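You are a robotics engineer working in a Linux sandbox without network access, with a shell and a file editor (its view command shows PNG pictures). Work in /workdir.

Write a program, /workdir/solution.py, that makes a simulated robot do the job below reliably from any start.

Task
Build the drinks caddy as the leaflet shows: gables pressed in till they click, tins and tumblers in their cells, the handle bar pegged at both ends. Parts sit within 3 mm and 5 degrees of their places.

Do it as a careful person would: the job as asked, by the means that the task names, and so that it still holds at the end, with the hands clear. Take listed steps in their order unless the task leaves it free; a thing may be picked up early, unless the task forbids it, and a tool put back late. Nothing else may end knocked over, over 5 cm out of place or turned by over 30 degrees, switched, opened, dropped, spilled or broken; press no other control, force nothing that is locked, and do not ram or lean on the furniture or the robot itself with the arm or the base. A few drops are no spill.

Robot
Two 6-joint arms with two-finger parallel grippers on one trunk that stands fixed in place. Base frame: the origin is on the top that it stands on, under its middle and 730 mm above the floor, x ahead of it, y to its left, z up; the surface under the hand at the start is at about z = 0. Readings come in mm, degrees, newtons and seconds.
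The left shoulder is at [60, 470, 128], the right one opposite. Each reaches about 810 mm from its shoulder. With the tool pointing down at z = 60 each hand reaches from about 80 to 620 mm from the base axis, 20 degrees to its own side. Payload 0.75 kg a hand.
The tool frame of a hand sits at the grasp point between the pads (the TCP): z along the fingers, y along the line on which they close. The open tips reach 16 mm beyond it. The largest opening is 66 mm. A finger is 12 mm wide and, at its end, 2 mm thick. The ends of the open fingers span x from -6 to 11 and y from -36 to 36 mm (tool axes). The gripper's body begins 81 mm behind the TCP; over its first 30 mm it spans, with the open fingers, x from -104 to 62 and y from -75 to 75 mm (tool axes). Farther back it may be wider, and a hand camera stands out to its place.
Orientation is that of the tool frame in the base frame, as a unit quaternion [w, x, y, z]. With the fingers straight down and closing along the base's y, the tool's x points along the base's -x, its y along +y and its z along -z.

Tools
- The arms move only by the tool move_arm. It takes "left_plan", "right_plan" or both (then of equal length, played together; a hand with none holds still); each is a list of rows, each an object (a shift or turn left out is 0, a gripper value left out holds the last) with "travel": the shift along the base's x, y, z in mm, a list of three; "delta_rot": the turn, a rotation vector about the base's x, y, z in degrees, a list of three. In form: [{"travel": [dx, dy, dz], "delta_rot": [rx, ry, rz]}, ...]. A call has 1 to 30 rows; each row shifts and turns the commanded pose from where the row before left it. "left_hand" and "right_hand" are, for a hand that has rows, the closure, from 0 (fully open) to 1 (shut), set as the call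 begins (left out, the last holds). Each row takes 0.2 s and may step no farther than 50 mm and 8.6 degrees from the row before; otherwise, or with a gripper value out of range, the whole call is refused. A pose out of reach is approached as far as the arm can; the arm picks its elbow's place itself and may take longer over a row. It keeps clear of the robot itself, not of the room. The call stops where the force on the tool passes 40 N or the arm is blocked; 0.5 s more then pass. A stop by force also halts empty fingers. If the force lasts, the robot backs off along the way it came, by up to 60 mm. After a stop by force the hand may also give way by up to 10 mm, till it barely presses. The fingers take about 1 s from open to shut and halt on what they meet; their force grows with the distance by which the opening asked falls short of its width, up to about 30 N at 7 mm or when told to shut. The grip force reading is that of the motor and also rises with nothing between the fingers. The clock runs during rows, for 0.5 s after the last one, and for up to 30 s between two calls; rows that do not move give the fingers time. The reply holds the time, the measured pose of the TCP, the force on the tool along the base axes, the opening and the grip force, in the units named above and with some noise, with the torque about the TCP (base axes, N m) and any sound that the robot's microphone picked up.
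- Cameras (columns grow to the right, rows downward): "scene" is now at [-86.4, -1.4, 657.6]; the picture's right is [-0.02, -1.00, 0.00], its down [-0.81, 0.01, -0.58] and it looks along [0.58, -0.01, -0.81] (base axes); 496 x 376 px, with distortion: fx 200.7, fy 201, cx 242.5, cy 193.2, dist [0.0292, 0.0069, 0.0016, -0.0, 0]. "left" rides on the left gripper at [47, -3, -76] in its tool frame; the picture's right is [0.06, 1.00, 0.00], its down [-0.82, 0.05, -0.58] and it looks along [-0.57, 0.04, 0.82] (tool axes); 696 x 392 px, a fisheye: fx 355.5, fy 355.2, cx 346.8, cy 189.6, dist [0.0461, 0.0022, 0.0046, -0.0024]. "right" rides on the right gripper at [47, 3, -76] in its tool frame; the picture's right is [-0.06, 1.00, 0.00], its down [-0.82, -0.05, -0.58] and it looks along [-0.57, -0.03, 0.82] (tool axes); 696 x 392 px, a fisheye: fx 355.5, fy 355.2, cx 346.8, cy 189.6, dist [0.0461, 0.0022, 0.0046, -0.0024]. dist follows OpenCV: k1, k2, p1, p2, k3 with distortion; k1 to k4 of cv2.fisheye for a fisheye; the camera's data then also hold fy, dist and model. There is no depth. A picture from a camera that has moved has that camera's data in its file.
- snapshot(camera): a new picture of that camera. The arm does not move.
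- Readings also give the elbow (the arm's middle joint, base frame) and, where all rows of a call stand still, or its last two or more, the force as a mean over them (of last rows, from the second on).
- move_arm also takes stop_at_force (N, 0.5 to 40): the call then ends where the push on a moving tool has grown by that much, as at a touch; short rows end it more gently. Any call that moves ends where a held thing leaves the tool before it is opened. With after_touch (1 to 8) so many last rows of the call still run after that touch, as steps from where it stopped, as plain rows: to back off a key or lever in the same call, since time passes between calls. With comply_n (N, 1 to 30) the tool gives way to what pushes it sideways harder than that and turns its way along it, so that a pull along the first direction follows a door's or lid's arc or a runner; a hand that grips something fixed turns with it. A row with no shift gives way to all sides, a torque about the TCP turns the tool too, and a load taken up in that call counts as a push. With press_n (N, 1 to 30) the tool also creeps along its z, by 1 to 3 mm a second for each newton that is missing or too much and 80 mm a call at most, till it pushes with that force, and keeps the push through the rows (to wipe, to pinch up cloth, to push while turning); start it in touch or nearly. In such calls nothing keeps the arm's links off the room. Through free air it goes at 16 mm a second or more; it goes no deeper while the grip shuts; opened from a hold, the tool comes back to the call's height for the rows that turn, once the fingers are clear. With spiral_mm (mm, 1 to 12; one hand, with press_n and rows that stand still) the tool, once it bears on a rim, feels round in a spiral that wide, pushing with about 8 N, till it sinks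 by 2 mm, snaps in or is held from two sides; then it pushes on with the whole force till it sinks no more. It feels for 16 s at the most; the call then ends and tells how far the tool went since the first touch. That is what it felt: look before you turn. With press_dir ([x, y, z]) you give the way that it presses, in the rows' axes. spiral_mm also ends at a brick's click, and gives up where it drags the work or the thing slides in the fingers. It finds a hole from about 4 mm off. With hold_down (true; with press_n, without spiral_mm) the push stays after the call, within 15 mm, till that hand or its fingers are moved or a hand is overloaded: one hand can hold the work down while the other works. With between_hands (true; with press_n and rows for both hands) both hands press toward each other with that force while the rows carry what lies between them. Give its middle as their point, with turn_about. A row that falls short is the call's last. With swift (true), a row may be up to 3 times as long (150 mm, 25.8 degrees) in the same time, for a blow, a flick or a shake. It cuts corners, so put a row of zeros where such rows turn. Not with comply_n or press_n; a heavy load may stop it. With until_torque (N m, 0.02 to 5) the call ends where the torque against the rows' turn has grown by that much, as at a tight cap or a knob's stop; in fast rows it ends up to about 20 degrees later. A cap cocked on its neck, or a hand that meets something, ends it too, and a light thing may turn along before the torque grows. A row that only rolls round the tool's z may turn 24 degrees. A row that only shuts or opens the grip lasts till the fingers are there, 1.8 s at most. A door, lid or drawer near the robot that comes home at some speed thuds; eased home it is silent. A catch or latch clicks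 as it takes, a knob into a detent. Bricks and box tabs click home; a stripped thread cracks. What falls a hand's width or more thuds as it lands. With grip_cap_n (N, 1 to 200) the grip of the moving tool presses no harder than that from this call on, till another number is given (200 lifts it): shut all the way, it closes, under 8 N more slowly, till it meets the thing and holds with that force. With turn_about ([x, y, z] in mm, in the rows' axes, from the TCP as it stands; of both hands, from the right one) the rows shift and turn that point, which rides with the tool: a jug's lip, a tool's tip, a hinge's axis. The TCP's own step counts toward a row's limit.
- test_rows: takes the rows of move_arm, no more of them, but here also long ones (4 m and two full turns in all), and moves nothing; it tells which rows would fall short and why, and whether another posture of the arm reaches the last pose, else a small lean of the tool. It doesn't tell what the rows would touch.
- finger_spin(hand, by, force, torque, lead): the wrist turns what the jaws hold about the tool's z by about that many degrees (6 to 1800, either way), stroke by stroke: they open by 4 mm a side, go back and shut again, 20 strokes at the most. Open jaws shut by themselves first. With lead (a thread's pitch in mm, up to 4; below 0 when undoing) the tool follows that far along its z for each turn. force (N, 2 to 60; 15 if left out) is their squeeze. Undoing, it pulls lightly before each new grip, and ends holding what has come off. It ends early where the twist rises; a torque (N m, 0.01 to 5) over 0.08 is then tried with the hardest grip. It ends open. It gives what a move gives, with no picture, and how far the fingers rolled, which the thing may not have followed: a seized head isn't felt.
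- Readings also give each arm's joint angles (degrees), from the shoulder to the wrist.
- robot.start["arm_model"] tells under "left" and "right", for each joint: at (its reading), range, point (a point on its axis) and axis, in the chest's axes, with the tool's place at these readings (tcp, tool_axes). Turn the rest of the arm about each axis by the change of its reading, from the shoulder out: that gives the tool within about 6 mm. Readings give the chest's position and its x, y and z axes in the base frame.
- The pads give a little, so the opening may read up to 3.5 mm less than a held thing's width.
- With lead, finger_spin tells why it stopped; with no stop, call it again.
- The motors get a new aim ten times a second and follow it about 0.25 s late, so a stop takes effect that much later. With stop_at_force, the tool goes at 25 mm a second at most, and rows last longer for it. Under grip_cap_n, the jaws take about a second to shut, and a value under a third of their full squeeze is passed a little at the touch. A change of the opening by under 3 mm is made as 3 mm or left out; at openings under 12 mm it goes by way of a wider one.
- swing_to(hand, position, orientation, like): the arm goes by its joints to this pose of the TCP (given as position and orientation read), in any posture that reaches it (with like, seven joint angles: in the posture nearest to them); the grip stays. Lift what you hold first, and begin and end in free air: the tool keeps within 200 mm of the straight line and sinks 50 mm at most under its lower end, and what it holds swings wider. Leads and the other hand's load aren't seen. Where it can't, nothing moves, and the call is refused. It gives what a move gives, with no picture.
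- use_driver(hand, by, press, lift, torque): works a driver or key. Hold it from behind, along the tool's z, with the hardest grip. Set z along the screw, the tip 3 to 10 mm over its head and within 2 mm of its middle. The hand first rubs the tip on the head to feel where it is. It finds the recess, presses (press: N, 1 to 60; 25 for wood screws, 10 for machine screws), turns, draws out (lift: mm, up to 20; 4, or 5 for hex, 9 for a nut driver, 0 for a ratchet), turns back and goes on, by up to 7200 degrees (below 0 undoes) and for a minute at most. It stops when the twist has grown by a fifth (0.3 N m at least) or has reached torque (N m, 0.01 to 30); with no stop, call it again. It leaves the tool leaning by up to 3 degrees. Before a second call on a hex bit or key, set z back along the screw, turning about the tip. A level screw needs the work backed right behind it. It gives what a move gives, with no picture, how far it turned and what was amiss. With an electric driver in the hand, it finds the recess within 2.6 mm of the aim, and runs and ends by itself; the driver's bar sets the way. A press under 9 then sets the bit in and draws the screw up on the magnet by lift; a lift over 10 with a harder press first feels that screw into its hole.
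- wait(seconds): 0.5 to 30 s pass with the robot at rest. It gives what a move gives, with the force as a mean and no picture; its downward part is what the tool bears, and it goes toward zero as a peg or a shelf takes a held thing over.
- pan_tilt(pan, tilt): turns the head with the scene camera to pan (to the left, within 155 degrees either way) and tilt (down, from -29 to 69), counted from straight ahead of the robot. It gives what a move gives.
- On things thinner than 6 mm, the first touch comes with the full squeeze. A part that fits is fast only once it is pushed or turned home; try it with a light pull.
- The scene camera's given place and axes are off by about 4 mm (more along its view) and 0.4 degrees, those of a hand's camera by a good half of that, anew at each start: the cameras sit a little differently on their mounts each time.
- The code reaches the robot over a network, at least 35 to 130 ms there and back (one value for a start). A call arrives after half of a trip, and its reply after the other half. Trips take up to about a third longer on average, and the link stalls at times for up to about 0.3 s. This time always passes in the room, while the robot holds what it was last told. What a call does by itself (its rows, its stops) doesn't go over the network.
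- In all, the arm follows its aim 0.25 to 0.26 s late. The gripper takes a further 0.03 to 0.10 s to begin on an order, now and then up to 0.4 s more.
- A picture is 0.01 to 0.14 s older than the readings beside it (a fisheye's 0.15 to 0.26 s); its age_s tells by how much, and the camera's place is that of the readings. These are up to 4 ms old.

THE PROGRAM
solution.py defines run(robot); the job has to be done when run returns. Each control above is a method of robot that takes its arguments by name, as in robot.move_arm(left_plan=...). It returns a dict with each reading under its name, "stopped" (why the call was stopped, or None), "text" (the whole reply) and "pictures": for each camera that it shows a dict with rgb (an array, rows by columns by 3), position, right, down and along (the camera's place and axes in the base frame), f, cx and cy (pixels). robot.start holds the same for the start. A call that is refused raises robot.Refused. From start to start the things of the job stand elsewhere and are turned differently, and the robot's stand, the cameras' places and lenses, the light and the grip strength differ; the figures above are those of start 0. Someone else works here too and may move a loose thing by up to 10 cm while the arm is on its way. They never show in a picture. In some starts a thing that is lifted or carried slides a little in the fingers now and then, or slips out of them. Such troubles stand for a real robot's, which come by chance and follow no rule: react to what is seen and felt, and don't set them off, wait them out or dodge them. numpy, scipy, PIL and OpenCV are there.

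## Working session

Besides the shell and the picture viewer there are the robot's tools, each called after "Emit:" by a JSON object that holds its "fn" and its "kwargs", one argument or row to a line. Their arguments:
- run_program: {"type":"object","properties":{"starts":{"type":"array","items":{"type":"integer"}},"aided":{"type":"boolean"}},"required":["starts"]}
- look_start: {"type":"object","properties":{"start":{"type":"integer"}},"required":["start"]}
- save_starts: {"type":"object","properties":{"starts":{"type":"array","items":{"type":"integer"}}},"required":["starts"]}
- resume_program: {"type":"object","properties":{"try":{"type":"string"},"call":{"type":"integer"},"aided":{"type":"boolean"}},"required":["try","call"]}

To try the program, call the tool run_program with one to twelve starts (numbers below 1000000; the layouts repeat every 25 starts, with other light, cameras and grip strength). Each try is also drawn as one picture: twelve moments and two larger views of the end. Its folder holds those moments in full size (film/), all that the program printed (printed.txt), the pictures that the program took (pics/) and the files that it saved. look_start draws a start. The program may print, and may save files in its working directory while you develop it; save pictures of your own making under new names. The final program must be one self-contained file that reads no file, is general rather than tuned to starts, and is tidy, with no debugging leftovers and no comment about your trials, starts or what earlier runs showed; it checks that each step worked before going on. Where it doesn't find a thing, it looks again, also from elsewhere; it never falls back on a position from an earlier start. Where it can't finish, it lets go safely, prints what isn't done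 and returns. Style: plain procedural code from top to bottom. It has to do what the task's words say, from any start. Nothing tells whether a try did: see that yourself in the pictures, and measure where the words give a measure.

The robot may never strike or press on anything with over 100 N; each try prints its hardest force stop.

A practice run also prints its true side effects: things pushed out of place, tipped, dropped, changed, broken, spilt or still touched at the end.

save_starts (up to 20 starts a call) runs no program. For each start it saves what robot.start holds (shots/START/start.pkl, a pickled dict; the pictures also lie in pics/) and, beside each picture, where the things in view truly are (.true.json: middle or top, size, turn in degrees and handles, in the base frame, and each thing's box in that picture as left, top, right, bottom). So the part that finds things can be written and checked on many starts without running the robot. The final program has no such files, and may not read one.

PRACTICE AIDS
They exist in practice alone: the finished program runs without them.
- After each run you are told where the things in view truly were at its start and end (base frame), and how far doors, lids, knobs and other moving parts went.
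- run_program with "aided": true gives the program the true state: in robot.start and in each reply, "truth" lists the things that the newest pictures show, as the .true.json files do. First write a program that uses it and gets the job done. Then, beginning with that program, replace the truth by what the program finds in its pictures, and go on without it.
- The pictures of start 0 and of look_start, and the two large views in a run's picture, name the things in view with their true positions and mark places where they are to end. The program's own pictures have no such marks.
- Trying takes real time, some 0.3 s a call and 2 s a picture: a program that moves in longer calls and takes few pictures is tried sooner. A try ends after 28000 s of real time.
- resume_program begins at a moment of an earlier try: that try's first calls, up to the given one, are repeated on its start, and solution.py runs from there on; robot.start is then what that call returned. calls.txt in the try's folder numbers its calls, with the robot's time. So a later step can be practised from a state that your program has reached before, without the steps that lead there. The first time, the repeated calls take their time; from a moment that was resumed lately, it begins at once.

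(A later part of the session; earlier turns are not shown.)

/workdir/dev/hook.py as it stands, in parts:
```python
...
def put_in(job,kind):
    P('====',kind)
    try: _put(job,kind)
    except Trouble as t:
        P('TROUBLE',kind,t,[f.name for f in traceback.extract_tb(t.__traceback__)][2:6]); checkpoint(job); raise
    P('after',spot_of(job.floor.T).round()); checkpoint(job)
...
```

```bash
cd /workdir && ./tl 046_start143 "TROUBLE side" 42 100 | grep -v "fit " | cut -c1-110 | head -64
```

```text
[326 745] held moved [1.2 0 4.6 0.6 -0.4 0.1] floor [0.5 0.8 0.5] 
[327 747] at 66 [-1.2 0.9 65.6 -0 0.1 0 ] [-3.3 -6.8 1.1]
[328 749] at 33 [-0 -0.1 32.4 -0.1 0 -0.1] [0.8 0.7 3.2]
[330 749] held moved [0.5 0 0.5 -0 0.3 0 ] floor [0.3 0 0.1] 
[331 751] at 29.5 [-0.6 -0.3 29.7 -0.1 -0.1 -0 ] [-2 -3.5 0.6]
[332 752] at 27 [0 0.1 26.3 -0.1 0.1 -0 ] [-2.3 -3.1 2.1]
[333 754] at 19 [-0.6 -0.3 20.1 -0.1 0.2 -0 ] [-1 0.2 6.7]
[334 756] at -1.5 [1.9 0.8 14.1 0.4 -1.1 -0 ] [-4 -4.7 26.9]
[336 756] held moved [0.9 -0.2 -0.8 0.5 2.4 -0.4] floor [1 2.3 0.2] 
[337 758] at 5 [0.6 -0.2 14.2 0 -0.9 0.2] [-8.4 -15 11.5]
[338 760] at -1.5 [0.8 -0.2 14.1 0.2 -1.2 0.3] [-6 -10.9 22.1]
[339 763] bear [-0 -0 -5] [0.8 -0.2 14 0.3 -1.2 0.4] [-1.2 -1.6 14.7]
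[340 766] bear [-0 -0 -10] [0.9 -0.2 13.9 0.3 -1.3 0.4] [-0.4 2 20.6]
[341 768] bear [0 0 0] [0.9 -0.3 14 0.5 -1.3 0.6] [-0.1 1.3 9.6]
[343 768] held moved [0.7 0.1 -0.4 -0 2.4 0.4] floor [1 1.8 0 ] 
[344 771] at 5 [1 -0.1 14 0.2 -1 0.4] [-7.3 -14.5 11 ]
[345 773] at -1.5 [1.4 0.1 14 0.4 -1.3 0.3] [-0.6 -2.6 26 ]
[346 776] bear [-0 -0 -5] [1.5 -0 13.9 0.5 -1.5 0.2] [2.6 5.1 19.1]
[347 778] bear [-0 -0 -10] [1.5 0 13.8 0.5 -1.5 0.2] [2.3 4.9 19.9]
[348 781] bear [-0 -0 -15] [1.4 0 13.8 0.6 -1.5 0.2] [-0.1 -0.9 22.1]
[349 784] bear [-0 -0 -20] [1.5 0.2 13.7 0.6 -1.6 0.3] [1.8 4.8 31 ]
[350 786] bear [0 0 0] [1.6 -0.2 13.5 0.6 -1.6 0.3] [0.9 2.8 9.4]
[352 786] held moved [0.8 -0 -0.7 -0 2.2 -0.2] floor [0.8 1.5 -0 ] 
[353 789] at 5 [0.4 -0.2 14 0.3 -0.8 0.1] [-7.6 -13.5 8.9]
[354 791] at -1.5 [0.6 -0.1 13.9 0.3 -1.1 0.3] [-3.6 -6.8 23 ]
[355 793] bear [-0 -0 -5] [0.7 -0.2 13.9 0.3 -1.3 0.2] [2.8 5.9 17.3]
[356 796] bear [-0 -0 -10] [0.8 -0.2 13.8 0.3 -1.4 0.4] [-0.4 -0.4 19.1]
[357 799] bear [-0 -0 -15] [0.8 -0.1 13.9 0.3 -1.4 0.3] [-2.6 -2.6 22 ]
[358 801] bear [-0 -0 -20] [0.9 -0.1 13.6 0.3 -1.5 0.3] [2.5 6 30.1]
[359 804] bear [-0 -0 -25] [0.9 -0.1 12.7 0.4 -1.5 0.4] [0.2 0.8 30.1]
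[360 807] bear [-0 -0 -30] [0.3 -0 10.2 0.3 -1.3 0.4] [-3.4 -5 28.9]
[361 809] KEY heard pop
[361 809] bear [0 0 0] [-1.4 -1.4 3.1 -0 -0.6 0.3] [-1.8 -2.8 -0.8]
[363 809] held moved [0.2 0.1 -3.5 -0.1 2.9 0.2] floor [1 0.6 -0.2] 
[364 813] KEY heard snap
[364 813] at 5 [-0.6 -1.2 3.3 -0.2 -0.1 0.3] [-7.3 -10.9 0.3]
[364 813] TROUBLE side rail the side rail does not go home [set_in, bring_home]
[364 813] ==== side rail
[368 818] held moved [-0 -0 -0.7 0 -0.1 -0.2] floor [0.7 0 0.1] 
[369 821] at -1.5 [1.7 -0.9 0.4 -0 -0.5 0.4] [-0.6 0.8 5.5]
[371 821] held moved [-0 0 -0.1 0.1 -0.2 -0.1] floor [1 1.3 -0 ] 
[373 825] let go 4.8 -> 17.8
[374 825] after [209 -9 50]
[374 825] ==== side rail
[374 825] plan (right, 16) 0.0s
[378 832] grasp side rail right 6 [253.6 -308.7 9.7] lean 0 tool [0 0 -1]
[383 841] got [-0.7 0 0 -0 -0.2 0 ] 4.8
[393 864] held moved [-1.2 0.1 -0.5 -0.1 -0.7 0.1] floor [0.5 -0.8 0.2] 
[394 866] at 66 [0.5 0.2 66.5 0.2 -0.1 0 ] [3.4 16.2 1 ]
[395 868] at 33 [-0.4 0.5 34.6 0.1 -0 -0 ] [0.1 1.4 3.9]
[397 868] held moved [-0 -0 0 -0 0.1 -0.1] floor [-0.6 0.1 -0 ] 
[398 870] at 29.5 [-0.3 -0 29.2 0.1 -0.1 0.1] [0.9 2.1 3.5]
[399 871] at 27 [-0.2 0.1 26.8 0.1 -0.1 0 ] [0 2.3 3.8]
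[400 873] at 19 [0.2 0.2 24.3 0.1 -0.2 0 ] [0.8 -1 12.2]
[401 875] at 33 [-0.3 -0.1 31.7 -0.2 0.2 0.1] [1.7 6.6 -1.8]
[403 875] held moved [-0 -0 0.1 0 -0.4 -0.1] floor [0.2 -0.2 -0.1] 
[404 876] at 29.5 [-0.1 -0.5 28.7 -0.1 -0 0.2] [2.7 11.7 -1.8]
[405 877] at 27 [-0.3 0.1 28.5 0 -0 0.2] [1.6 8.4 2.5]
[406 879] at 19 [-0.7 0.6 24.2 0.1 0.1 0.3] [1.5 4.1 16.9]
[406 879] SPIRAL
[407 896] KEY the right tool went since the first touch [1.9, -3.4, -0.2]
[409 896] held moved [0.6 -0 -0.7 0.1 -0.9 0 ] floor [3.2 -1.3 0.2] 
[411 896] held moved [-0 0 0.1 -0 -0 0.1] floor [-0.1 0.3 -0 ] 
[412 899] at 33 [-1.2 3 24.4 -0.4 0.7 0 ] [-0.9 -18 9.8]
```

```bash
cd /workdir && ./tl 046_start143 "==== gable" 0 200 | grep -v "fit " | grep -E "====|KEY|bear|at -1.5|at 5|TROUBLE|after|let go|move_c" | cut -c1-110 | head -36; grep checkpoint runs/046_start143/log.txt | tr '\n' ' ' | sed 's/checkpoint//g' | cut -c1-400; grep -c "heard pop" runs/04*/log.txt | grep -v ":0"
```

```text
[160 370] ==== gable
[163 379] TROUBLE gable the gable is gone from its place [pick_up, take, seize, confirm]
[186 437] ==== gable
[213 517] let go 4.9 -> 17.9
[229 543] at 5 [-0.2 -0.5 5.2 -0.2 0 0 ] [0.3 1.3 2.7]
[230 545] at -1.5 [-0.5 1.2 1.3 0.1 0.1 -0.1] [-0.1 2.8 13.4]
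[231 548] bear [-0 -0 -5] [-0.8 1.9 1.2 0.3 0.1 -0.2] [1.2 0.1 15 ]
[232 550] bear [-0 -0 -10] [-0.9 1.5 1.2 0.3 0.1 -0.2] [-0.1 -2.4 16.7]
[233 553] KEY heard snap
[233 553] bear [-0 -0 -15] [-0.6 0.3 0.2 0 0.1 -0.3] [-0.7 -3.4 25.7]
[234 555] bear [0 0 0] [-0.4 0.3 0.2 0 0.1 -0.3] [-0.3 -3.3 7.7]
[236 560] let go 4.9 -> 17.9
[237 560] after [204 -16 48]
[237 560] ==== gable
[264 621] at 5 [-0.6 -0.4 5.1 0 0.2 -0.1] [1.6 -2.1 3.8]
[265 622] at -1.5 [-0.9 -0.4 0.8 0.1 0.3 -0.4] [0.4 -0.7 6.9]
[266 625] bear [-0 -0 -5] [-2 -0.3 0.6 0.1 0.6 -0.5] [0.7 -1.9 11.8]
[267 628] bear [-0 -0 -10] [-1.9 -0.7 0.6 -0 0.8 -0.7] [2.2 -4.7 16.7]
[268 630] KEY heard snap
[268 630] bear [-0 -0 -15] [-1.4 -1 -0.8 0 0.6 -0.5] [2.2 -3.2 22.1]
[269 633] bear [0 0 0] [-1.4 -0.9 -0.8 0 0.7 -0.5] [1 -0.3 3.9]
[271 637] let go 4.9 -> 17.9
[272 637] after [203 -16 48]
[272 637] ==== middle rail
[302 704] at -1.5 [0.9 -0 0.4 -0.2 -0.2 -0.2] [-0.7 -0.5 12.1]
[306 708] let go 5.1 -> 18.1
[307 708] after [203 -16 48]
[307 708] ==== side rail
[334 756] at -1.5 [1.9 0.8 14.1 0.4 -1.1 -0 ] [-4 -4.7 26.9]
[337 758] at 5 [0.6 -0.2 14.2 0 -0.9 0.2] [-8.4 -15 11.5]
[338 760] at -1.5 [0.8 -0.2 14.1 0.2 -1.2 0.3] [-6 -10.9 22.1]
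[339 763] bear [-0 -0 -5] [0.8 -0.2 14 0.3 -1.2 0.4] [-1.2 -1.6 14.7]
[340 766] bear [-0 -0 -10] [0.9 -0.2 13.9 0.3 -1.3 0.4] [-0.4 2 20.6]
[341 768] bear [0 0 0] [0.9 -0.3 14 0.5 -1.3 0.6] [-0.1 1.3 9.6]
[344 771] at 5 [1 -0.1 14 0.2 -1 0.4] [-7.3 -14.5 11 ]
[345 773] at -1.5 [1.4 0.1 14 0.4 -1.3 0.3] [-0.6 -2.6 26 ]
[54 151]  54 [88 219]  88 [113 285]  113 [160 370]  160 [163 379]  163 [237 560]  237 [272 637]  272 [307 708]  307 [364 813]  364 [374 825]  374 [458 977]  458 [478 1020]  478 [494 1061]  494 
runs/046_start143/log.txt:1
```

```bash
cd /workdir && wc -l src/*.py && ls runs | tail -15 && cp -r src bak/src_ctx13_start
```

```text
   169 src/a_base.py
   168 src/b_shapes.py
   383 src/c_vision.py
   377 src/d_motion.py
   195 src/e_looking.py
   107 src/f_finding.py
   484 src/g_planning.py
   386 src/h_measuring.py
   297 src/i_handling.py
   213 src/k_job.py
  2779 total
045_start135
045_start136
045_start137
045_start138
045_start140
046_start137
046_start139
046_start143
046_start144
046_start146
046_start147
046_start148
046_start149
046_start150
046_start151
```

```bash
cd /workdir && cat src/f_finding.py
```

```text
# ---------------------------------------------------------------- finding things

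STANDING = ("floor", "plate rack", "rail rack", "bar", "tumbler", *LIDS)
SEARCHED = (([60, -560], [680, 760]), ([60, -280], [680, 760]))


def map_room(job, views):
    """Finds the table's far edges, and how high any strange things on it may be.

    The largest of those ahead is the leaflet, which leans back from its foot."""
    ground = np.stack(np.meshgrid(*map(np.arange, job.heights.shape), [0], indexing="ij"), -1)[:, :, 0] * CELL
    ground[..., :2] += CORNER
    column = ground[:, :, None] + np.arange(0, 330, 15)[:, None] * UP
    bare, odd = np.zeros((2,) + column.shape[:3], bool)
    for view in views:
        hidden = ndimage.binary_dilation(expected_sight(view, placed_bodies(job)).colours != "table", iterations=5)
        table = likeness(cv2.GaussianBlur(view.rgb, (0, 0), 1), "table") > 0.35
        pixels = project(view, column)
        shown = in_picture(view, pixels, 2) & ((column - view.T[:3, 3]) @ view.T[:3, 2] > 150)
        bare |= shown & (sample(np.float32(table), pixels) > 0.5)
        odd |= shown & (sample(np.float32(~table & ~hidden), pixels) > 0.5)
    top = ndimage.binary_opening(bare[..., 0], iterations=2)
    xs, ys = ground[top.sum(1) > 20, 0, 0], ground[0, top.sum(0) > 20, 1]
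    job.walls = np.array([xs.max(initial=600), ys.max(initial=560), -ys.min(initial=-560)])
    strange = ndimage.binary_opening(odd[..., 0] & ~bare[..., 0], iterations=2)
    inside = (ground[..., 0] > 0) & (ground[..., :2] @ WALL_WAYS.T < job.walls - 20).all(-1)
    labels, ahead = ndimage.label(strange & inside)[0], (ground[..., 0] > 450) & (np.abs(ground[..., 1]) < 400)
    leaflet = ahead & (labels == np.argmax(np.bincount(labels[ahead & (labels > 0)], minlength=1)))
    behind_foot = CELL * ndimage.maximum_filter1d(np.cumsum(leaflet, axis=0), 9, axis=1)
    slopes = np.where(leaflet, 1.5 * behind_foot, 50 + 1.5 * CELL * ndimage.distance_transform_edt(strange))
    heights = np.minimum(15 * np.cumprod(~bare, axis=2).sum(2), slopes)
    job.heights = ndimage.grey_dilation(heights * (strange & inside), size=3)


def rest_pose(body):
    return pose(-body.shape.low[2] * UP)


def put_group(job, body, T):
    """Sets a body to a pose; what it carries goes with it."""
    for part in group_of(job, body)[1:]:
        part.T = T @ part.seat
    body.T = T


def misses_near(job, kind, T):
    """How often a thing that was taken for a part of a kind has come to nothing about there."""
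    return sum(other == kind and norm(T[:2, 3] - spot) < 25 for other, spot in job.empty_spots)


def distrust(job, body):
    job.empty_spots += [(body.kind, body.T[:2, 3])] * (body.kind in SEATS)
    lose(job, body)


def candidates(job, body, views, low, high, count=1):
    """Poses and merits at which a loose thing, standing as it should, may be."""
    group = group_of(job, body)
    parts = [new_body(part.kind, rest_pose(body) @ (np.eye(4) if part is body else part.seat), TELLING.get(part.kind))
             for part in sorted(group, key=lambda part: part.shape.colour == "wood")]
    heights = apply(parts[0].T, parts[0].shape.corners)[:, 2]
    known = [other for other in placed_bodies(job) if not among(other, group)]
    found = hunt(views, parts, [*low[:2], heights.min()], [*high[:2], heights.max()], known, count=count)
    return [(T @ rest_pose(body), merit) for T, merit in found if not misses_near(job, body.kind, T)]


def mirrors_table(view, T):
    """Whether the side of a tumbler at that pose has the table's colour, as polished steel has."""
    side = T[:3, 3] + 20 * unit((view.T[:3, 3] - T[:3, 3]) * [1, 1, 0]) + np.arange(0, 50, 8)[:, None] * UP
    return likeness(sample(view.rgb, project(view, side)), "table").mean() > 0.5


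def find_standing(job, body, views, low, high):
    """Looks in one picture after another for a loose thing that stands as it should; tells whether it was found."""
    group, best = group_of(job, body), (0.65, [None] * len(job.bodies))
    for view in views:
        for T, merit in candidates(job, body, [view], low, high, count=4 if body.kind in LIDS else 8):
            if body is job.floor and body.last_seen is not None and norm(gap(T, body.last_seen)[3:]) > 90:
                T = T @ pose(R=rz(180))
            if merit > (0.1 if body.shape.colour == "wood" else 0.37) and (body.kind != "tumbler" or mirrors_table(view, T)):
                put_group(job, body, T)
                score = merit + support(refine(job, body, [view], 5), *group)
                best = max(best, (score, [part.T for part in group]), key=lambda item: item[0])
        if best[0] > 0.85:
            break
    for part, T in zip(group, best[1]):
        part.T = T
    return body.T is not None


def scene_view(job, pan, tilt=58):
    take_reading(job, job.robot.pan_tilt(pan=pan, tilt=tilt))
    take_reading(job, job.robot.wait(seconds=0.5))
    return look(job, "scene")


def survey(job):
    """Looks with the head camera for what stands on the table and is not yet known; returns the pictures."""
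    for arm in job.arms.values():
        park(job, arm)
    views = [scene_view(job, pan) for pan in (40, -40, 0)][::-1]
    for body in job.bodies:
        if body.T is None and body.base is None and body.kind in STANDING:
            find_standing(job, body, views, *SEARCHED[body.kind in LIDS])
    return views
```

```bash
cd /workdir && cat src/k_job.py
```

```text
# ---------------------------------------------------------------- the job

MOST_TROUBLES = 12


def new_job(robot):
    job = Record(robot=robot, arms={hand: new_arm(hand, robot.start) for hand in HANDS}, bodies=[], margin=30.0,
                 gains={camera: [] for camera in HANDS + ("scene",)}, head_error=np.eye(4), stand=None, clicked=False,
                 calibration=np.zeros(39), seats=dict(SEATS), failed_picks=[], empty_spots=[],
                 heights=np.zeros((110, 180)), walls=np.array([700.0, 570, 900]))

    def add(kind, base=None, seat=None):
        job.bodies.append(Record(kind=kind, shape=SHAPES[kind], T=None, base=base, seat=seat, done=False,
                                 last_seen=None, came_from=None))
        return job.bodies[-1]

    job.floor = add("floor")
    job.racks = [add("plate rack"), add("rail rack")]
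    for kind, y in zip(("divider", "divider", "gable", "gable"), PLATE_SLOTS):
        add(kind, job.racks[0], pose([0, y, 21]))
    for kind, y in zip(("middle rail", "side rail", "side rail"), RAIL_SLOTS):
        add(kind, job.racks[1], pose([0, y, 10]))
    for kind in ("bar", "orange tin", "lemon tin", "berry tin", "tumbler", "tumbler", "tumbler", "peg", "peg"):
        add(kind)
    return job


def get_bearings(job):
    """Finds the parts with the head camera, maps the room and calibrates the arms."""
    job.head_error = np.eye(4)
    for body in job.bodies:
        body.T = None
    views = survey(job)
    if any(body.T is None for body in [job.floor] + job.racks):
        raise Trouble("the caddy's floor or a rack of its parts is not to be seen")
    map_room(job, views)
    calibrate(job)


def prepare(job):
    for tries_left in (3, 2, 1, 0):
        try:
            get_bearings(job)
            break
        except Trouble as trouble:
            if not tries_left:
                raise
            print(f"Trying again: {trouble}.")
    job.margin = 15
    search(job, parts_of(job, "peg"), peg_block(job), 4)


def peg_block(job):
    rack = job.racks[1]
    return apply(rack.last_seen if rack.T is None else rack.T, [0, 50, 0])


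def find_part(job, part):
    """Looks for a part where it was last, then with the head camera, then all round."""
    if part.last_seen is None:
        middle = peg_block(job) if part.kind == "peg" else job.floor.T[:3, 3]
    else:
        middle = apply(part.last_seen, (part.shape.low + part.shape.high) / 2)
        if look_closely(job, part, middle):
            return
    if part.kind == "peg":
        search(job, [part], middle, 4)
        search(job, [part], peg_block(job), 4)
    search(job, [part], middle, len(SEARCH_PATTERN), [] if part.kind == "peg" else survey(job))


def tick_off(job, part, seat):
    part.done, part.base, part.seat = True, job.floor, seat


def find_missing(job, kind):
    """Looks for the caddy if it is lost, and for a part of a kind if it is lost or no other is at hand."""
    if job.floor.T is None or any(part.T is None and part.base for part in parts_of(job, kind)):
        survey(job)
    if job.floor.T is None:
        raise Trouble("the caddy is not to be seen")
    for part in parts_of(job, kind):
        if part.T is None and not holder(job) and (part.last_seen is not None or not loose_parts(job, kind)):
            find_part(job, part)
            for seat in open_seats(job, kind):
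                if part.T is not None and is_seated(job, part, seat) and (kind != "gable" or job.clicked):
                    return tick_off(job, part, seat)
    if not loose_parts(job, kind):
        raise Trouble(f"no {kind} is to be found")


def choose_tin_side(job):
    """The empty caddy is the same both ways round; the tins get the row that is easier to reach."""
    stands = np.array([job.floor.T, job.floor.T @ pose(R=rz(180))])
    if np.argmin(sum(work_costs(job, kind, stands) for kind in CANS)):
        job.seats.update({kind: [pose(-seat[:3, 3]) for seat in job.seats[kind]] for kind in CANS})


def holder(job):
    return next((arm for arm in job.arms.values() if arm.holds), None)


def pick_up(job, kind):
    if kind in CANS and not any(can.done for can in parts_of(job, *CANS)):
        choose_tin_side(job)
    job.plan = next_transfer(job, kind)
    if kind == "peg" and (job.plan is None or job.plan.cost > 2.5 * HANDOVER_COST or job.failed_picks):
        for peg in [job.plan.part] if job.plan else loose_parts(job, kind):
            if sweeping := plan_sweep(job, peg):
                sweep_out(job, peg, sweeping)
                find_missing(job, kind)
                job.plan = next_transfer(job, kind)
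                break
    if job.plan is None:
        job.stand = None
        for part in loose_parts(job, kind):
            (distrust if kind == "peg" else lose)(job, part.base or part)
        raise Trouble(f"no arm can get at the {kind}")
    try:
        take(job, job.plan)
    except Trouble:
        if job.plan.part.T is not None and len(job.failed_picks) % 3 == 2:
            lose(job, job.plan.part.base or job.plan.part)
        raise


def get_ready(job, seat):
    """Has the held part change hands till it is held well for a seat; returns the arm and the seat, suitably turned."""
    if (entered := entered_seat(job, holder(job).holds)) is not None:
        return holder(job), entered
    for _ in range(5):
        arm = holder(job)
        part, place = arm.holds, place_choice(job, arm, arm.holds, seat, arm.grip)
        present = Record(cost=0, arm=arm, hold=arm.hold, family=None, number=None, grip=arm.grip, giver=None,
                         place=place.cost if arm.hold is HANDLING[part.kind].sets[0] else np.inf)
        chain = [present] if present.place < HANDOVER_COST + 25 else plan_holds(job, part, seat, present)
        if chain is None:
            break
        if len(chain) == 1:
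            return arm, seat @ place.turn
        hand_over(job, chain[1])
    job.stand = None
    raise Trouble(f"no arm can take the {part.kind} to its place")


def put_in(job, kind):
    """Puts one more part of a kind into the caddy, beginning with the one in hand if there is one."""
    shifted_since = job.stand is None or norm(gap(job.stand, job.floor.T)) > 25 and not holder(job)
    if shifted_since and group_of(job, job.floor)[1:]:
        move_caddy(job)
    if not holder(job):
        if kind == "bar":
            review(job, *CANS)
        pick_up(job, kind)
    arm, seat = get_ready(job, job.plan.seat)
    part = arm.holds
    set_in(job, arm, seat)
    if kind == "peg":
        slide_bar(job, arm, seat, 0, HOLE_SPOT - (len(open_seats(job, kind)) > 1))
    tick_off(job, part, shifted(seat, gap(seat, inverse(job.floor.T) @ part.T)[:3] * [1, 0, 0]) if kind == "bar" else seat)
    let_go(job, arm, HANDLING[kind].retreat)
    views = [look(job, hand) for hand in [arm.hand] + [OTHER[arm.hand]] * (kind == "peg")]
    check_seats(job, [part] if kind in (*CANS, "bar", "peg") else [], views)


def review(job, *kinds):
    """Looks into the caddy from two sides and checks the parts of some kinds."""
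    check_seats(job, parts_of(job, *kinds), look_twice(job, apply(job.floor.T, 70 * UP), (230, 280)))


def build(job):
    """Puts the parts in, in the leaflet's order. After a trouble it goes on from where things are."""
    troubles = dict.fromkeys([*SEATS, None], 0)
    while True:
        kind = next_kind(job)
        try:
            if kind is None:
                return review(job, *CANS, "peg")
            if holder(job) and troubles[kind] % 4 == 3:
                set_aside(job, holder(job))
            find_missing(job, kind)
            if next_kind(job) == kind and loose_parts(job, kind):
                put_in(job, kind)
        except (Trouble, job.robot.Refused) as trouble:
            troubles[kind] += 1
            if troubles[kind] > MOST_TROUBLES:
                raise
            print(f"Trying again: {trouble}.")


def leave(job):
    """Lays down what the hands hold and takes them away."""
    for arm in job.arms.values():
        with contextlib.suppress(Trouble, job.robot.Refused):
            if arm.holds:
                set_aside(job, arm)
    for arm in job.arms.values():
        with contextlib.suppress(Trouble, job.robot.Refused):
            park(job, arm)


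def run(robot):
    job = new_job(robot)
    try:
        prepare(job)
        build(job)
        print("The caddy is built.")
    except (Trouble, robot.Refused) as trouble:
        left = [f"{len(open_seats(job, kind))} x {kind}" for kind in SEATS if open_seats(job, kind)]
        print(f"Giving up: {trouble}. Not done: {', '.join(left) or 'the last check'}.")
    leave(job)
```

```bash
cd /workdir && cat src/i_handling.py
```

```text
# ---------------------------------------------------------------- taking and handing over

def grasp(job, arm, part, hold, grip):
    """Goes the last stretch to a part, shuts the fingers on it and returns the grip as it has come out.

    Where that fails, they open and draw back."""
    set_opening(job, arm, hold.opening)
    target = part.T @ grip
    for back, pace in ((24, 12), (8, 8), (0, 4)):
        stopped = go(job, arm, target @ pose(-back * UP), pace)["stopped"]
        off = gap(np.eye(4), inverse(target) @ tool(arm))
        if stopped or off[2] + back < -4:
            back_off(job, arm, 50 - back)
            raise Trouble(f"the fingers met something on their way to the {part.kind}")
    set_opening(job, arm, 0)
    if abs(arm.opening - (hold.width - 1.5)) > 3.5:
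        set_opening(job, arm, hold.opening)
        back_off(job, arm, 50)
        raise Trouble(f"the fingers did not get the {part.kind}")
    return grip @ twist(off * [1, 0, 1, 0, 1, 0])


def seize(job, plan):
    """Looks at a part from the side and from before the grasp, and grasps it; returns the grip."""
    arm, part, grip = plan.arm, plan.part, plan.turn @ plan.grip
    first = inspect(job, arm, part, postures(arm, part.T @ grip))
    confirm(job, part, [first], 8)
    job.failed_picks.append(plan)
    reach(job, arm, part.T @ grip @ pose(-50 * UP))
    confirm(job, part, [look(job, arm.hand)] + [first] * (part.kind == "peg"), 2)
    if spare_of(postures(arm, pick_poses(part, grip[None])[0, 0])).min() < 1.5:
        raise Trouble(f"the {part.kind} is out of reach with this grip")
    grip = inverse(plan.turn) @ grasp(job, arm, part, plan.hold, grip)
    job.failed_picks.clear()
    return grip


def take(job, plan):
    arm, part = plan.arm, plan.part
    arm.grip, arm.holds, arm.hold = seize(job, plan), part, plan.hold
    part.base, part.done, part.came_from = None, False, part.T
    carry(arm)
    if entered_seat(job, part) is None:
        go(job, arm, shifted(tool(arm), 45 * UP), 10, free=False)


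def let_go(job, arm, retreat):
    """Opens the fingers to where they have most room on both sides, and draws them back."""
    def room(opening):
        fingers = hand_points(opening)[:-len(PALM_POINTS)]
        points = apply(tool(arm), np.vstack([fingers - back * UP for back in (0, 10, 20)]))
        return room_for(NOWHERE, points, np.zeros(len(points)), obstacles(job, arm), 5)

    arm.holds = None
    set_opening(job, arm, max((min(arm.opening + more, FULL_OPENING) for more in (7, 9, 11, 13)), key=room))
    back_off(job, arm, retreat)


def hand_over(job, over):
    """Passes the held part to the other hand."""
    giver, taker = over.giver.arm, over.arm
    part = giver.holds
    reach(job, giver, over.meeting.T @ giver.grip)
    giver.grip = inverse(over.turn) @ giver.grip
    carry(giver)
    travel(job, taker, part.T @ over.grip @ pose(-50 * UP), winding=True, **closure(taker, FULL_OPENING))
    for doubt in (4, 1.5):
        if support(measure_offer(job, giver, doubt), part) < SEEN:
            raise Trouble(f"the {part.kind} does not show in the fingers")
        go(job, taker, part.T @ over.grip @ pose(-40 * UP), 8, still=2)
    taker.grip, taker.holds, taker.hold = grasp(job, taker, part, over.hold, over.grip), part, over.hold
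    let_go(job, giver, 90)


def sweep_out(job, peg, plan):
    """Pushes a peg that lies wedged in its rack out onto the table, with shut fingers."""
    rack = job.racks[1]
    views = [inspect(job, plan.arm, peg, postures(plan.arm, rack.T @ plan.poses[0]))]
    measure_rack(job, views)
    confirm(job, peg, views, 8)
    if not (plan := plan_sweep(job, peg)):
        return
    arm, (above, start, *_, end, away) = plan.arm, plan.poses
    reach(job, arm, rack.T @ above, **closure(arm, 0))
    measure_rack(job, [look(job, arm.hand)])
    go(job, arm, rack.T @ above, 8, still=3)
    if go(job, arm, rack.T @ start, 6)["stopped"] or norm(gap(tool(arm), rack.T @ start)[:3]) > 4:
        go(job, arm, rack.T @ above, 10, free=False)
        raise Trouble("the fingers met something on their way into the rack")
    go(job, arm, rack.T @ end, 6, free=False)
    go(job, arm, shifted(tool(arm), gap(end, away)[:3]), 10, free=False)
    peg.T = rack.T @ pose([np.sign(end[0, 3]) * 125, 23, 0])
    lose(job, peg)


def set_aside(job, arm):
    """Lays the held part on a free spot of the table, unless it is in its seat's opening, and lets go of it."""
    part, random = arm.holds, np.random.default_rng(6)
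    if entered_seat(job, part) is not None:
        return let_go(job, arm, HANDLING[part.kind].retreat)
    as_held = pose(-(part.shape.corners @ part.T[2, :3]).min() * UP, part.T[:3, :3])
    spots = random.uniform([150, -450, -180], [550, 450, 180], (4000, 3))
    bodies, points = fixed_obstacles(job, [part]), hand_points(arm.opening + 8)
    choices = []
    for lying in (rest_poses(part)[part.kind not in (*CANS, "bar")], as_held):
        places = flat_poses(spots) @ pose(-12 * UP) @ lying @ random.choice(HANDLING[part.kind].turns, len(spots))
        outlines = places[:, None, :2, 3] + part.shape.marks[::5] @ np.swapaxes(places[:, :2, :3], -1, -2)
        roomy = sample(free_table(job, [part]), (outlines - CORNER)[..., ::-1] / FINE).min(1)
        tools = places[np.argsort(-roomy)[:300]] @ arm.grip
        cost, row = best_row(job, arm, np.stack([pose(60 * UP) @ tools, tools, tools @ pose(-50 * UP)], 1), points, bodies)
        choices.append((cost + 100 * (lying is as_held), tools[row]))
    cost, target = min(choices, key=lambda choice: choice[0])
    if cost == np.inf:
        raise Trouble(f"there is no room to lay the {part.kind} down")
    reach(job, arm, shifted(target, 60 * UP))
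    for height, pace in ((10, 10), (0, 4)):
        go(job, arm, shifted(target, height * UP), pace, free=False)
    let_go(job, arm, 50)


# ---------------------------------------------------------------- setting in

BAR_SHORT = 3.0


def advance(job, arm, seat, short, pace, free=False):
    """Leads the held part along its way till it is that far short of its seat; tells by how much it stays behind."""
    part = arm.holds
    go(job, arm, goal(job, part, seat) @ pose(short * HANDLING[part.kind].way) @ arm.grip, pace, free=free)
    return offset(job, part, seat)[0] - short


def above_caddy(job, arm, T):
    """A free pose of the tool near the given one, with the held part above the caddy; that one if there is none."""
    part = arm.holds
    top = max(apply(body.T, body.shape.corners)[:, 2].max() for body in group_of(job, job.floor))
    rise = max(0, top + 15 - apply(T @ inverse(arm.grip), part.shape.corners)[:, 2].min())
    points, bodies = hand_points(arm.opening, part, arm.grip), fixed_obstacles(job, [part])
    for distance, angle in itertools.product(range(0, 200, 25), range(0, 360, 45)):
        q = joints_for(arm, shifted(T, rz(angle) @ [distance, 0, rise]), 3)
        if q is not None and np.abs(q - postures(arm, T)).max() < 90 and clearance(job, arm, [q], points, bodies) > 8:
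            return tool(arm, q)
    return T


def arrive(job, arm, seat):
    """Brings the held part above the caddy and, if that stands as it did, before its seat; measures both there."""
    part, grip, arrival = arm.holds, arm.grip, HANDLING[arm.holds.kind].arrival
    reach(job, arm, above_caddy(job, arm, goal(job, part, seat) @ arrival @ grip))
    check_caddy(job)
    views = [watch(job, arm, job.floor.T @ seat), look(job, arm.hand)]
    confirm(job, job.floor, views, 5)
    check_swing(job, arm, views[1])
    travel(job, arm, goal(job, part, seat) @ arrival @ grip, winding=True)
    measure_hold(job, arm, 4)
    if norm(gap(grip, arm.grip)[:3]) > 6:
        raise Trouble(f"the {part.kind} has slid in the fingers")


def feel_round(job, arm):
    """Lets the held part, which bears on a rim, feel round for the opening, and measures where that has led."""
    send(job, arm, [], 10, press_n=6, spiral_mm=4, press_dir=[0, 0, -1])
    lose_command(arm)
    measure_hold(job, arm, 7)
    measure_hold(job, arm, 2)


def try_gate(job, arm, seat, gate):
    """Leads the held part on into a narrow opening; tells whether it got in. A bar that does not pushes the caddy along."""
    if arm.holds.kind != "bar":
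        return advance(job, arm, seat, gate - 6, 3) < 3.5
    advance(job, arm, seat, gate - 9, 3)
    measure_hold(job, arm, 5)
    return offset(job, arm.holds, seat)[0] < gate - 4


def pass_gate(job, arm, seat, gate):
    """Brings the held part through a narrow opening: it is measured before it, and drawn back where it meets the rim."""
    rules = HANDLING[arm.holds.kind]
    free, across = gate == rules.gates[0], np.cross(rules.way, [0, 1, 0])
    spiral = arm.holds.kind not in ("bar", "peg")
    for attempt in range(7):
        advance(job, arm, seat, gate + 8, 8, free and not attempt)
        measure_hold(job, arm, 1.5)
        aimed = seat @ pose((attempt > 1 + spiral) * turn(90 * attempt * rules.way) @ across)
        for beyond in (4.5, 2, 5, 2, 5, 2):
            advance(job, arm, aimed, gate + beyond, 3, free)
            if beyond == 2 and offset(job, arm.holds, aimed)[1] < rules.slack:
                break
        if try_gate(job, arm, aimed, gate):
            return
        if attempt % 2 and spiral:
            feel_round(job, arm)
            if offset(job, arm.holds, seat)[0] < gate - 3:
                return
    raise Trouble(f"the {arm.holds.kind} does not go in")


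def press_down(job, arm, seat, most):
    """Pushes the held part down ever harder, up to a force or till it is home, and eases off."""
    part, q = arm.holds, postures(arm, shifted(tool(arm), -UP))
    for force in range(5, most + 1, 5):
        stopped = bear_on(job, arm, q, -force * UP)["stopped"]
        if stopped or (job.clicked if part.kind == "gable" else offset(job, part, seat)[0] < -0.5):
            break
    bear_on(job, arm, arm.q, 0 * UP)


def slide_bar(job, arm, seat, short, distance):
    """Slides the bar, by the held peg that is that far short of its seat, till that is at a distance from the middle."""
    bar, outward = parts_of(job, "bar")[0], np.sign(seat[0, 3]) * job.floor.T[:3, 0]
    advance(job, arm, seat, short, 4)
    before, T = arm.holds.T[:3, 3], goal(job, arm.holds, seat) @ pose(short * UP)
    go(job, arm, shifted(T, (distance - (T - job.floor.T)[:3, 3] @ outward) * outward) @ arm.grip, 2, free=False)
    bar.T = shifted(bar.T, (arm.holds.T[:3, 3] - before) @ outward * outward)
    note_seat(bar)


def lower_can(job, arm, seat):
    """Stands the held can in the middle of its cell; if it strays at the touch, it is left just above the floor."""
    for attempt in range(5):
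        advance(job, arm, seat, 7, 8, free=True)
        measure_hold(job, arm, 1.5)
        advance(job, arm, seat, 3, 3, free=True)
        if attempt < 2:
            advance(job, arm, seat, -1.5, 4)
        measure_hold(job, arm, 1.5)
        short, aside = offset(job, arm.holds, seat)
        if short < 2.5 + attempt and aside < 1.6 + 0.15 * attempt:
            return
    raise Trouble(f"the {arm.holds.kind} does not go home")


def bring_home(job, arm, seat):
    """Leads the held part the last stretch, and measures that it has got there.

    A gable has to click. A peg whose head is past the gable's top sinks the rest of the way by itself."""
    part = arm.holds
    end = BAR_SHORT if part.kind == "bar" else 0
    for attempt in range(4):
        if part.kind == "peg" and abs(apply(inverse(job.floor.T), goal(job, part, seat)[:3, 3])[0]) < HOLE_SPOT + 0.5 + attempt:
            slide_bar(job, arm, seat, 16, HOLE_SPOT + 1.3 + 0.5 * attempt)
        advance(job, arm, seat, end or -1.5, 4)
        if part.kind == "gable" and not job.clicked:
            press_down(job, arm, seat, 30)
        elif attempt and part.kind not in ("bar", "peg") and offset(job, part, seat)[0] > 1.2:
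            press_down(job, arm, seat, 10 * attempt)
        if part.kind == "gable" and job.clicked:
            return
        measure_hold(job, arm, 1.5)
        short, aside = offset(job, part, seat)
        off = abs(short - end) if part.kind == "bar" else max(abs(short), aside)
        if part.kind != "gable" and off < {"peg": 4, "bar": 2.5}.get(part.kind, 1.6 + 0.3 * attempt):
            return
        advance(job, arm, seat, end + 5, 4)
    raise Trouble(f"the {part.kind} does not go home")


def set_in(job, arm, seat):
    """Leads the held part into its seat, or further home; where it does not get in, it is drawn back."""
    rules, entered = HANDLING[arm.holds.kind], entered_seat(job, arm.holds) is not None
    job.clicked = False
    if entered:
        watch(job, arm, job.floor.T @ seat)
        measure_hold(job, arm, 2)
    else:
        arrive(job, arm, seat)
    try:
        if not entered:
            advance(job, arm, seat, rules.gates[0] + rules.hover - 4, 12, free=True)
            for gate in rules.gates:
                pass_gate(job, arm, seat, gate)
        (lower_can if arm.holds.kind in CANS else bring_home)(job, arm, seat)
    except Trouble:
        if arm.holds and entered_seat(job, arm.holds) is None:
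            advance(job, arm, seat, rules.gates[0] + rules.hover, 8)
        raise


def move_caddy(job):
    """Slides the caddy, by one of its boards, to where the rest of the job is clearly easier, if there is such a place."""
    job.stand, plan = job.floor.T, plan_drag(job)
    if plan:
        arm, other = plan.arm, job.arms[OTHER[plan.arm.hand]]
        park(job, other)
        seize(job, plan)
        hold = inverse(job.floor.T) @ tool(arm)
        try:
            park(job, other)
            follow(job, arm, drag_rows(job, arm, plan.way, hold), still=2, free=False)
        finally:
            job.stand = tool(arm) @ inverse(hold)
            put_group(job, job.floor, job.stand)
            let_go(job, arm, HANDLING[plan.part.kind].retreat)
        confirm(job, job.floor, [look(job, arm.hand)], 5)
```

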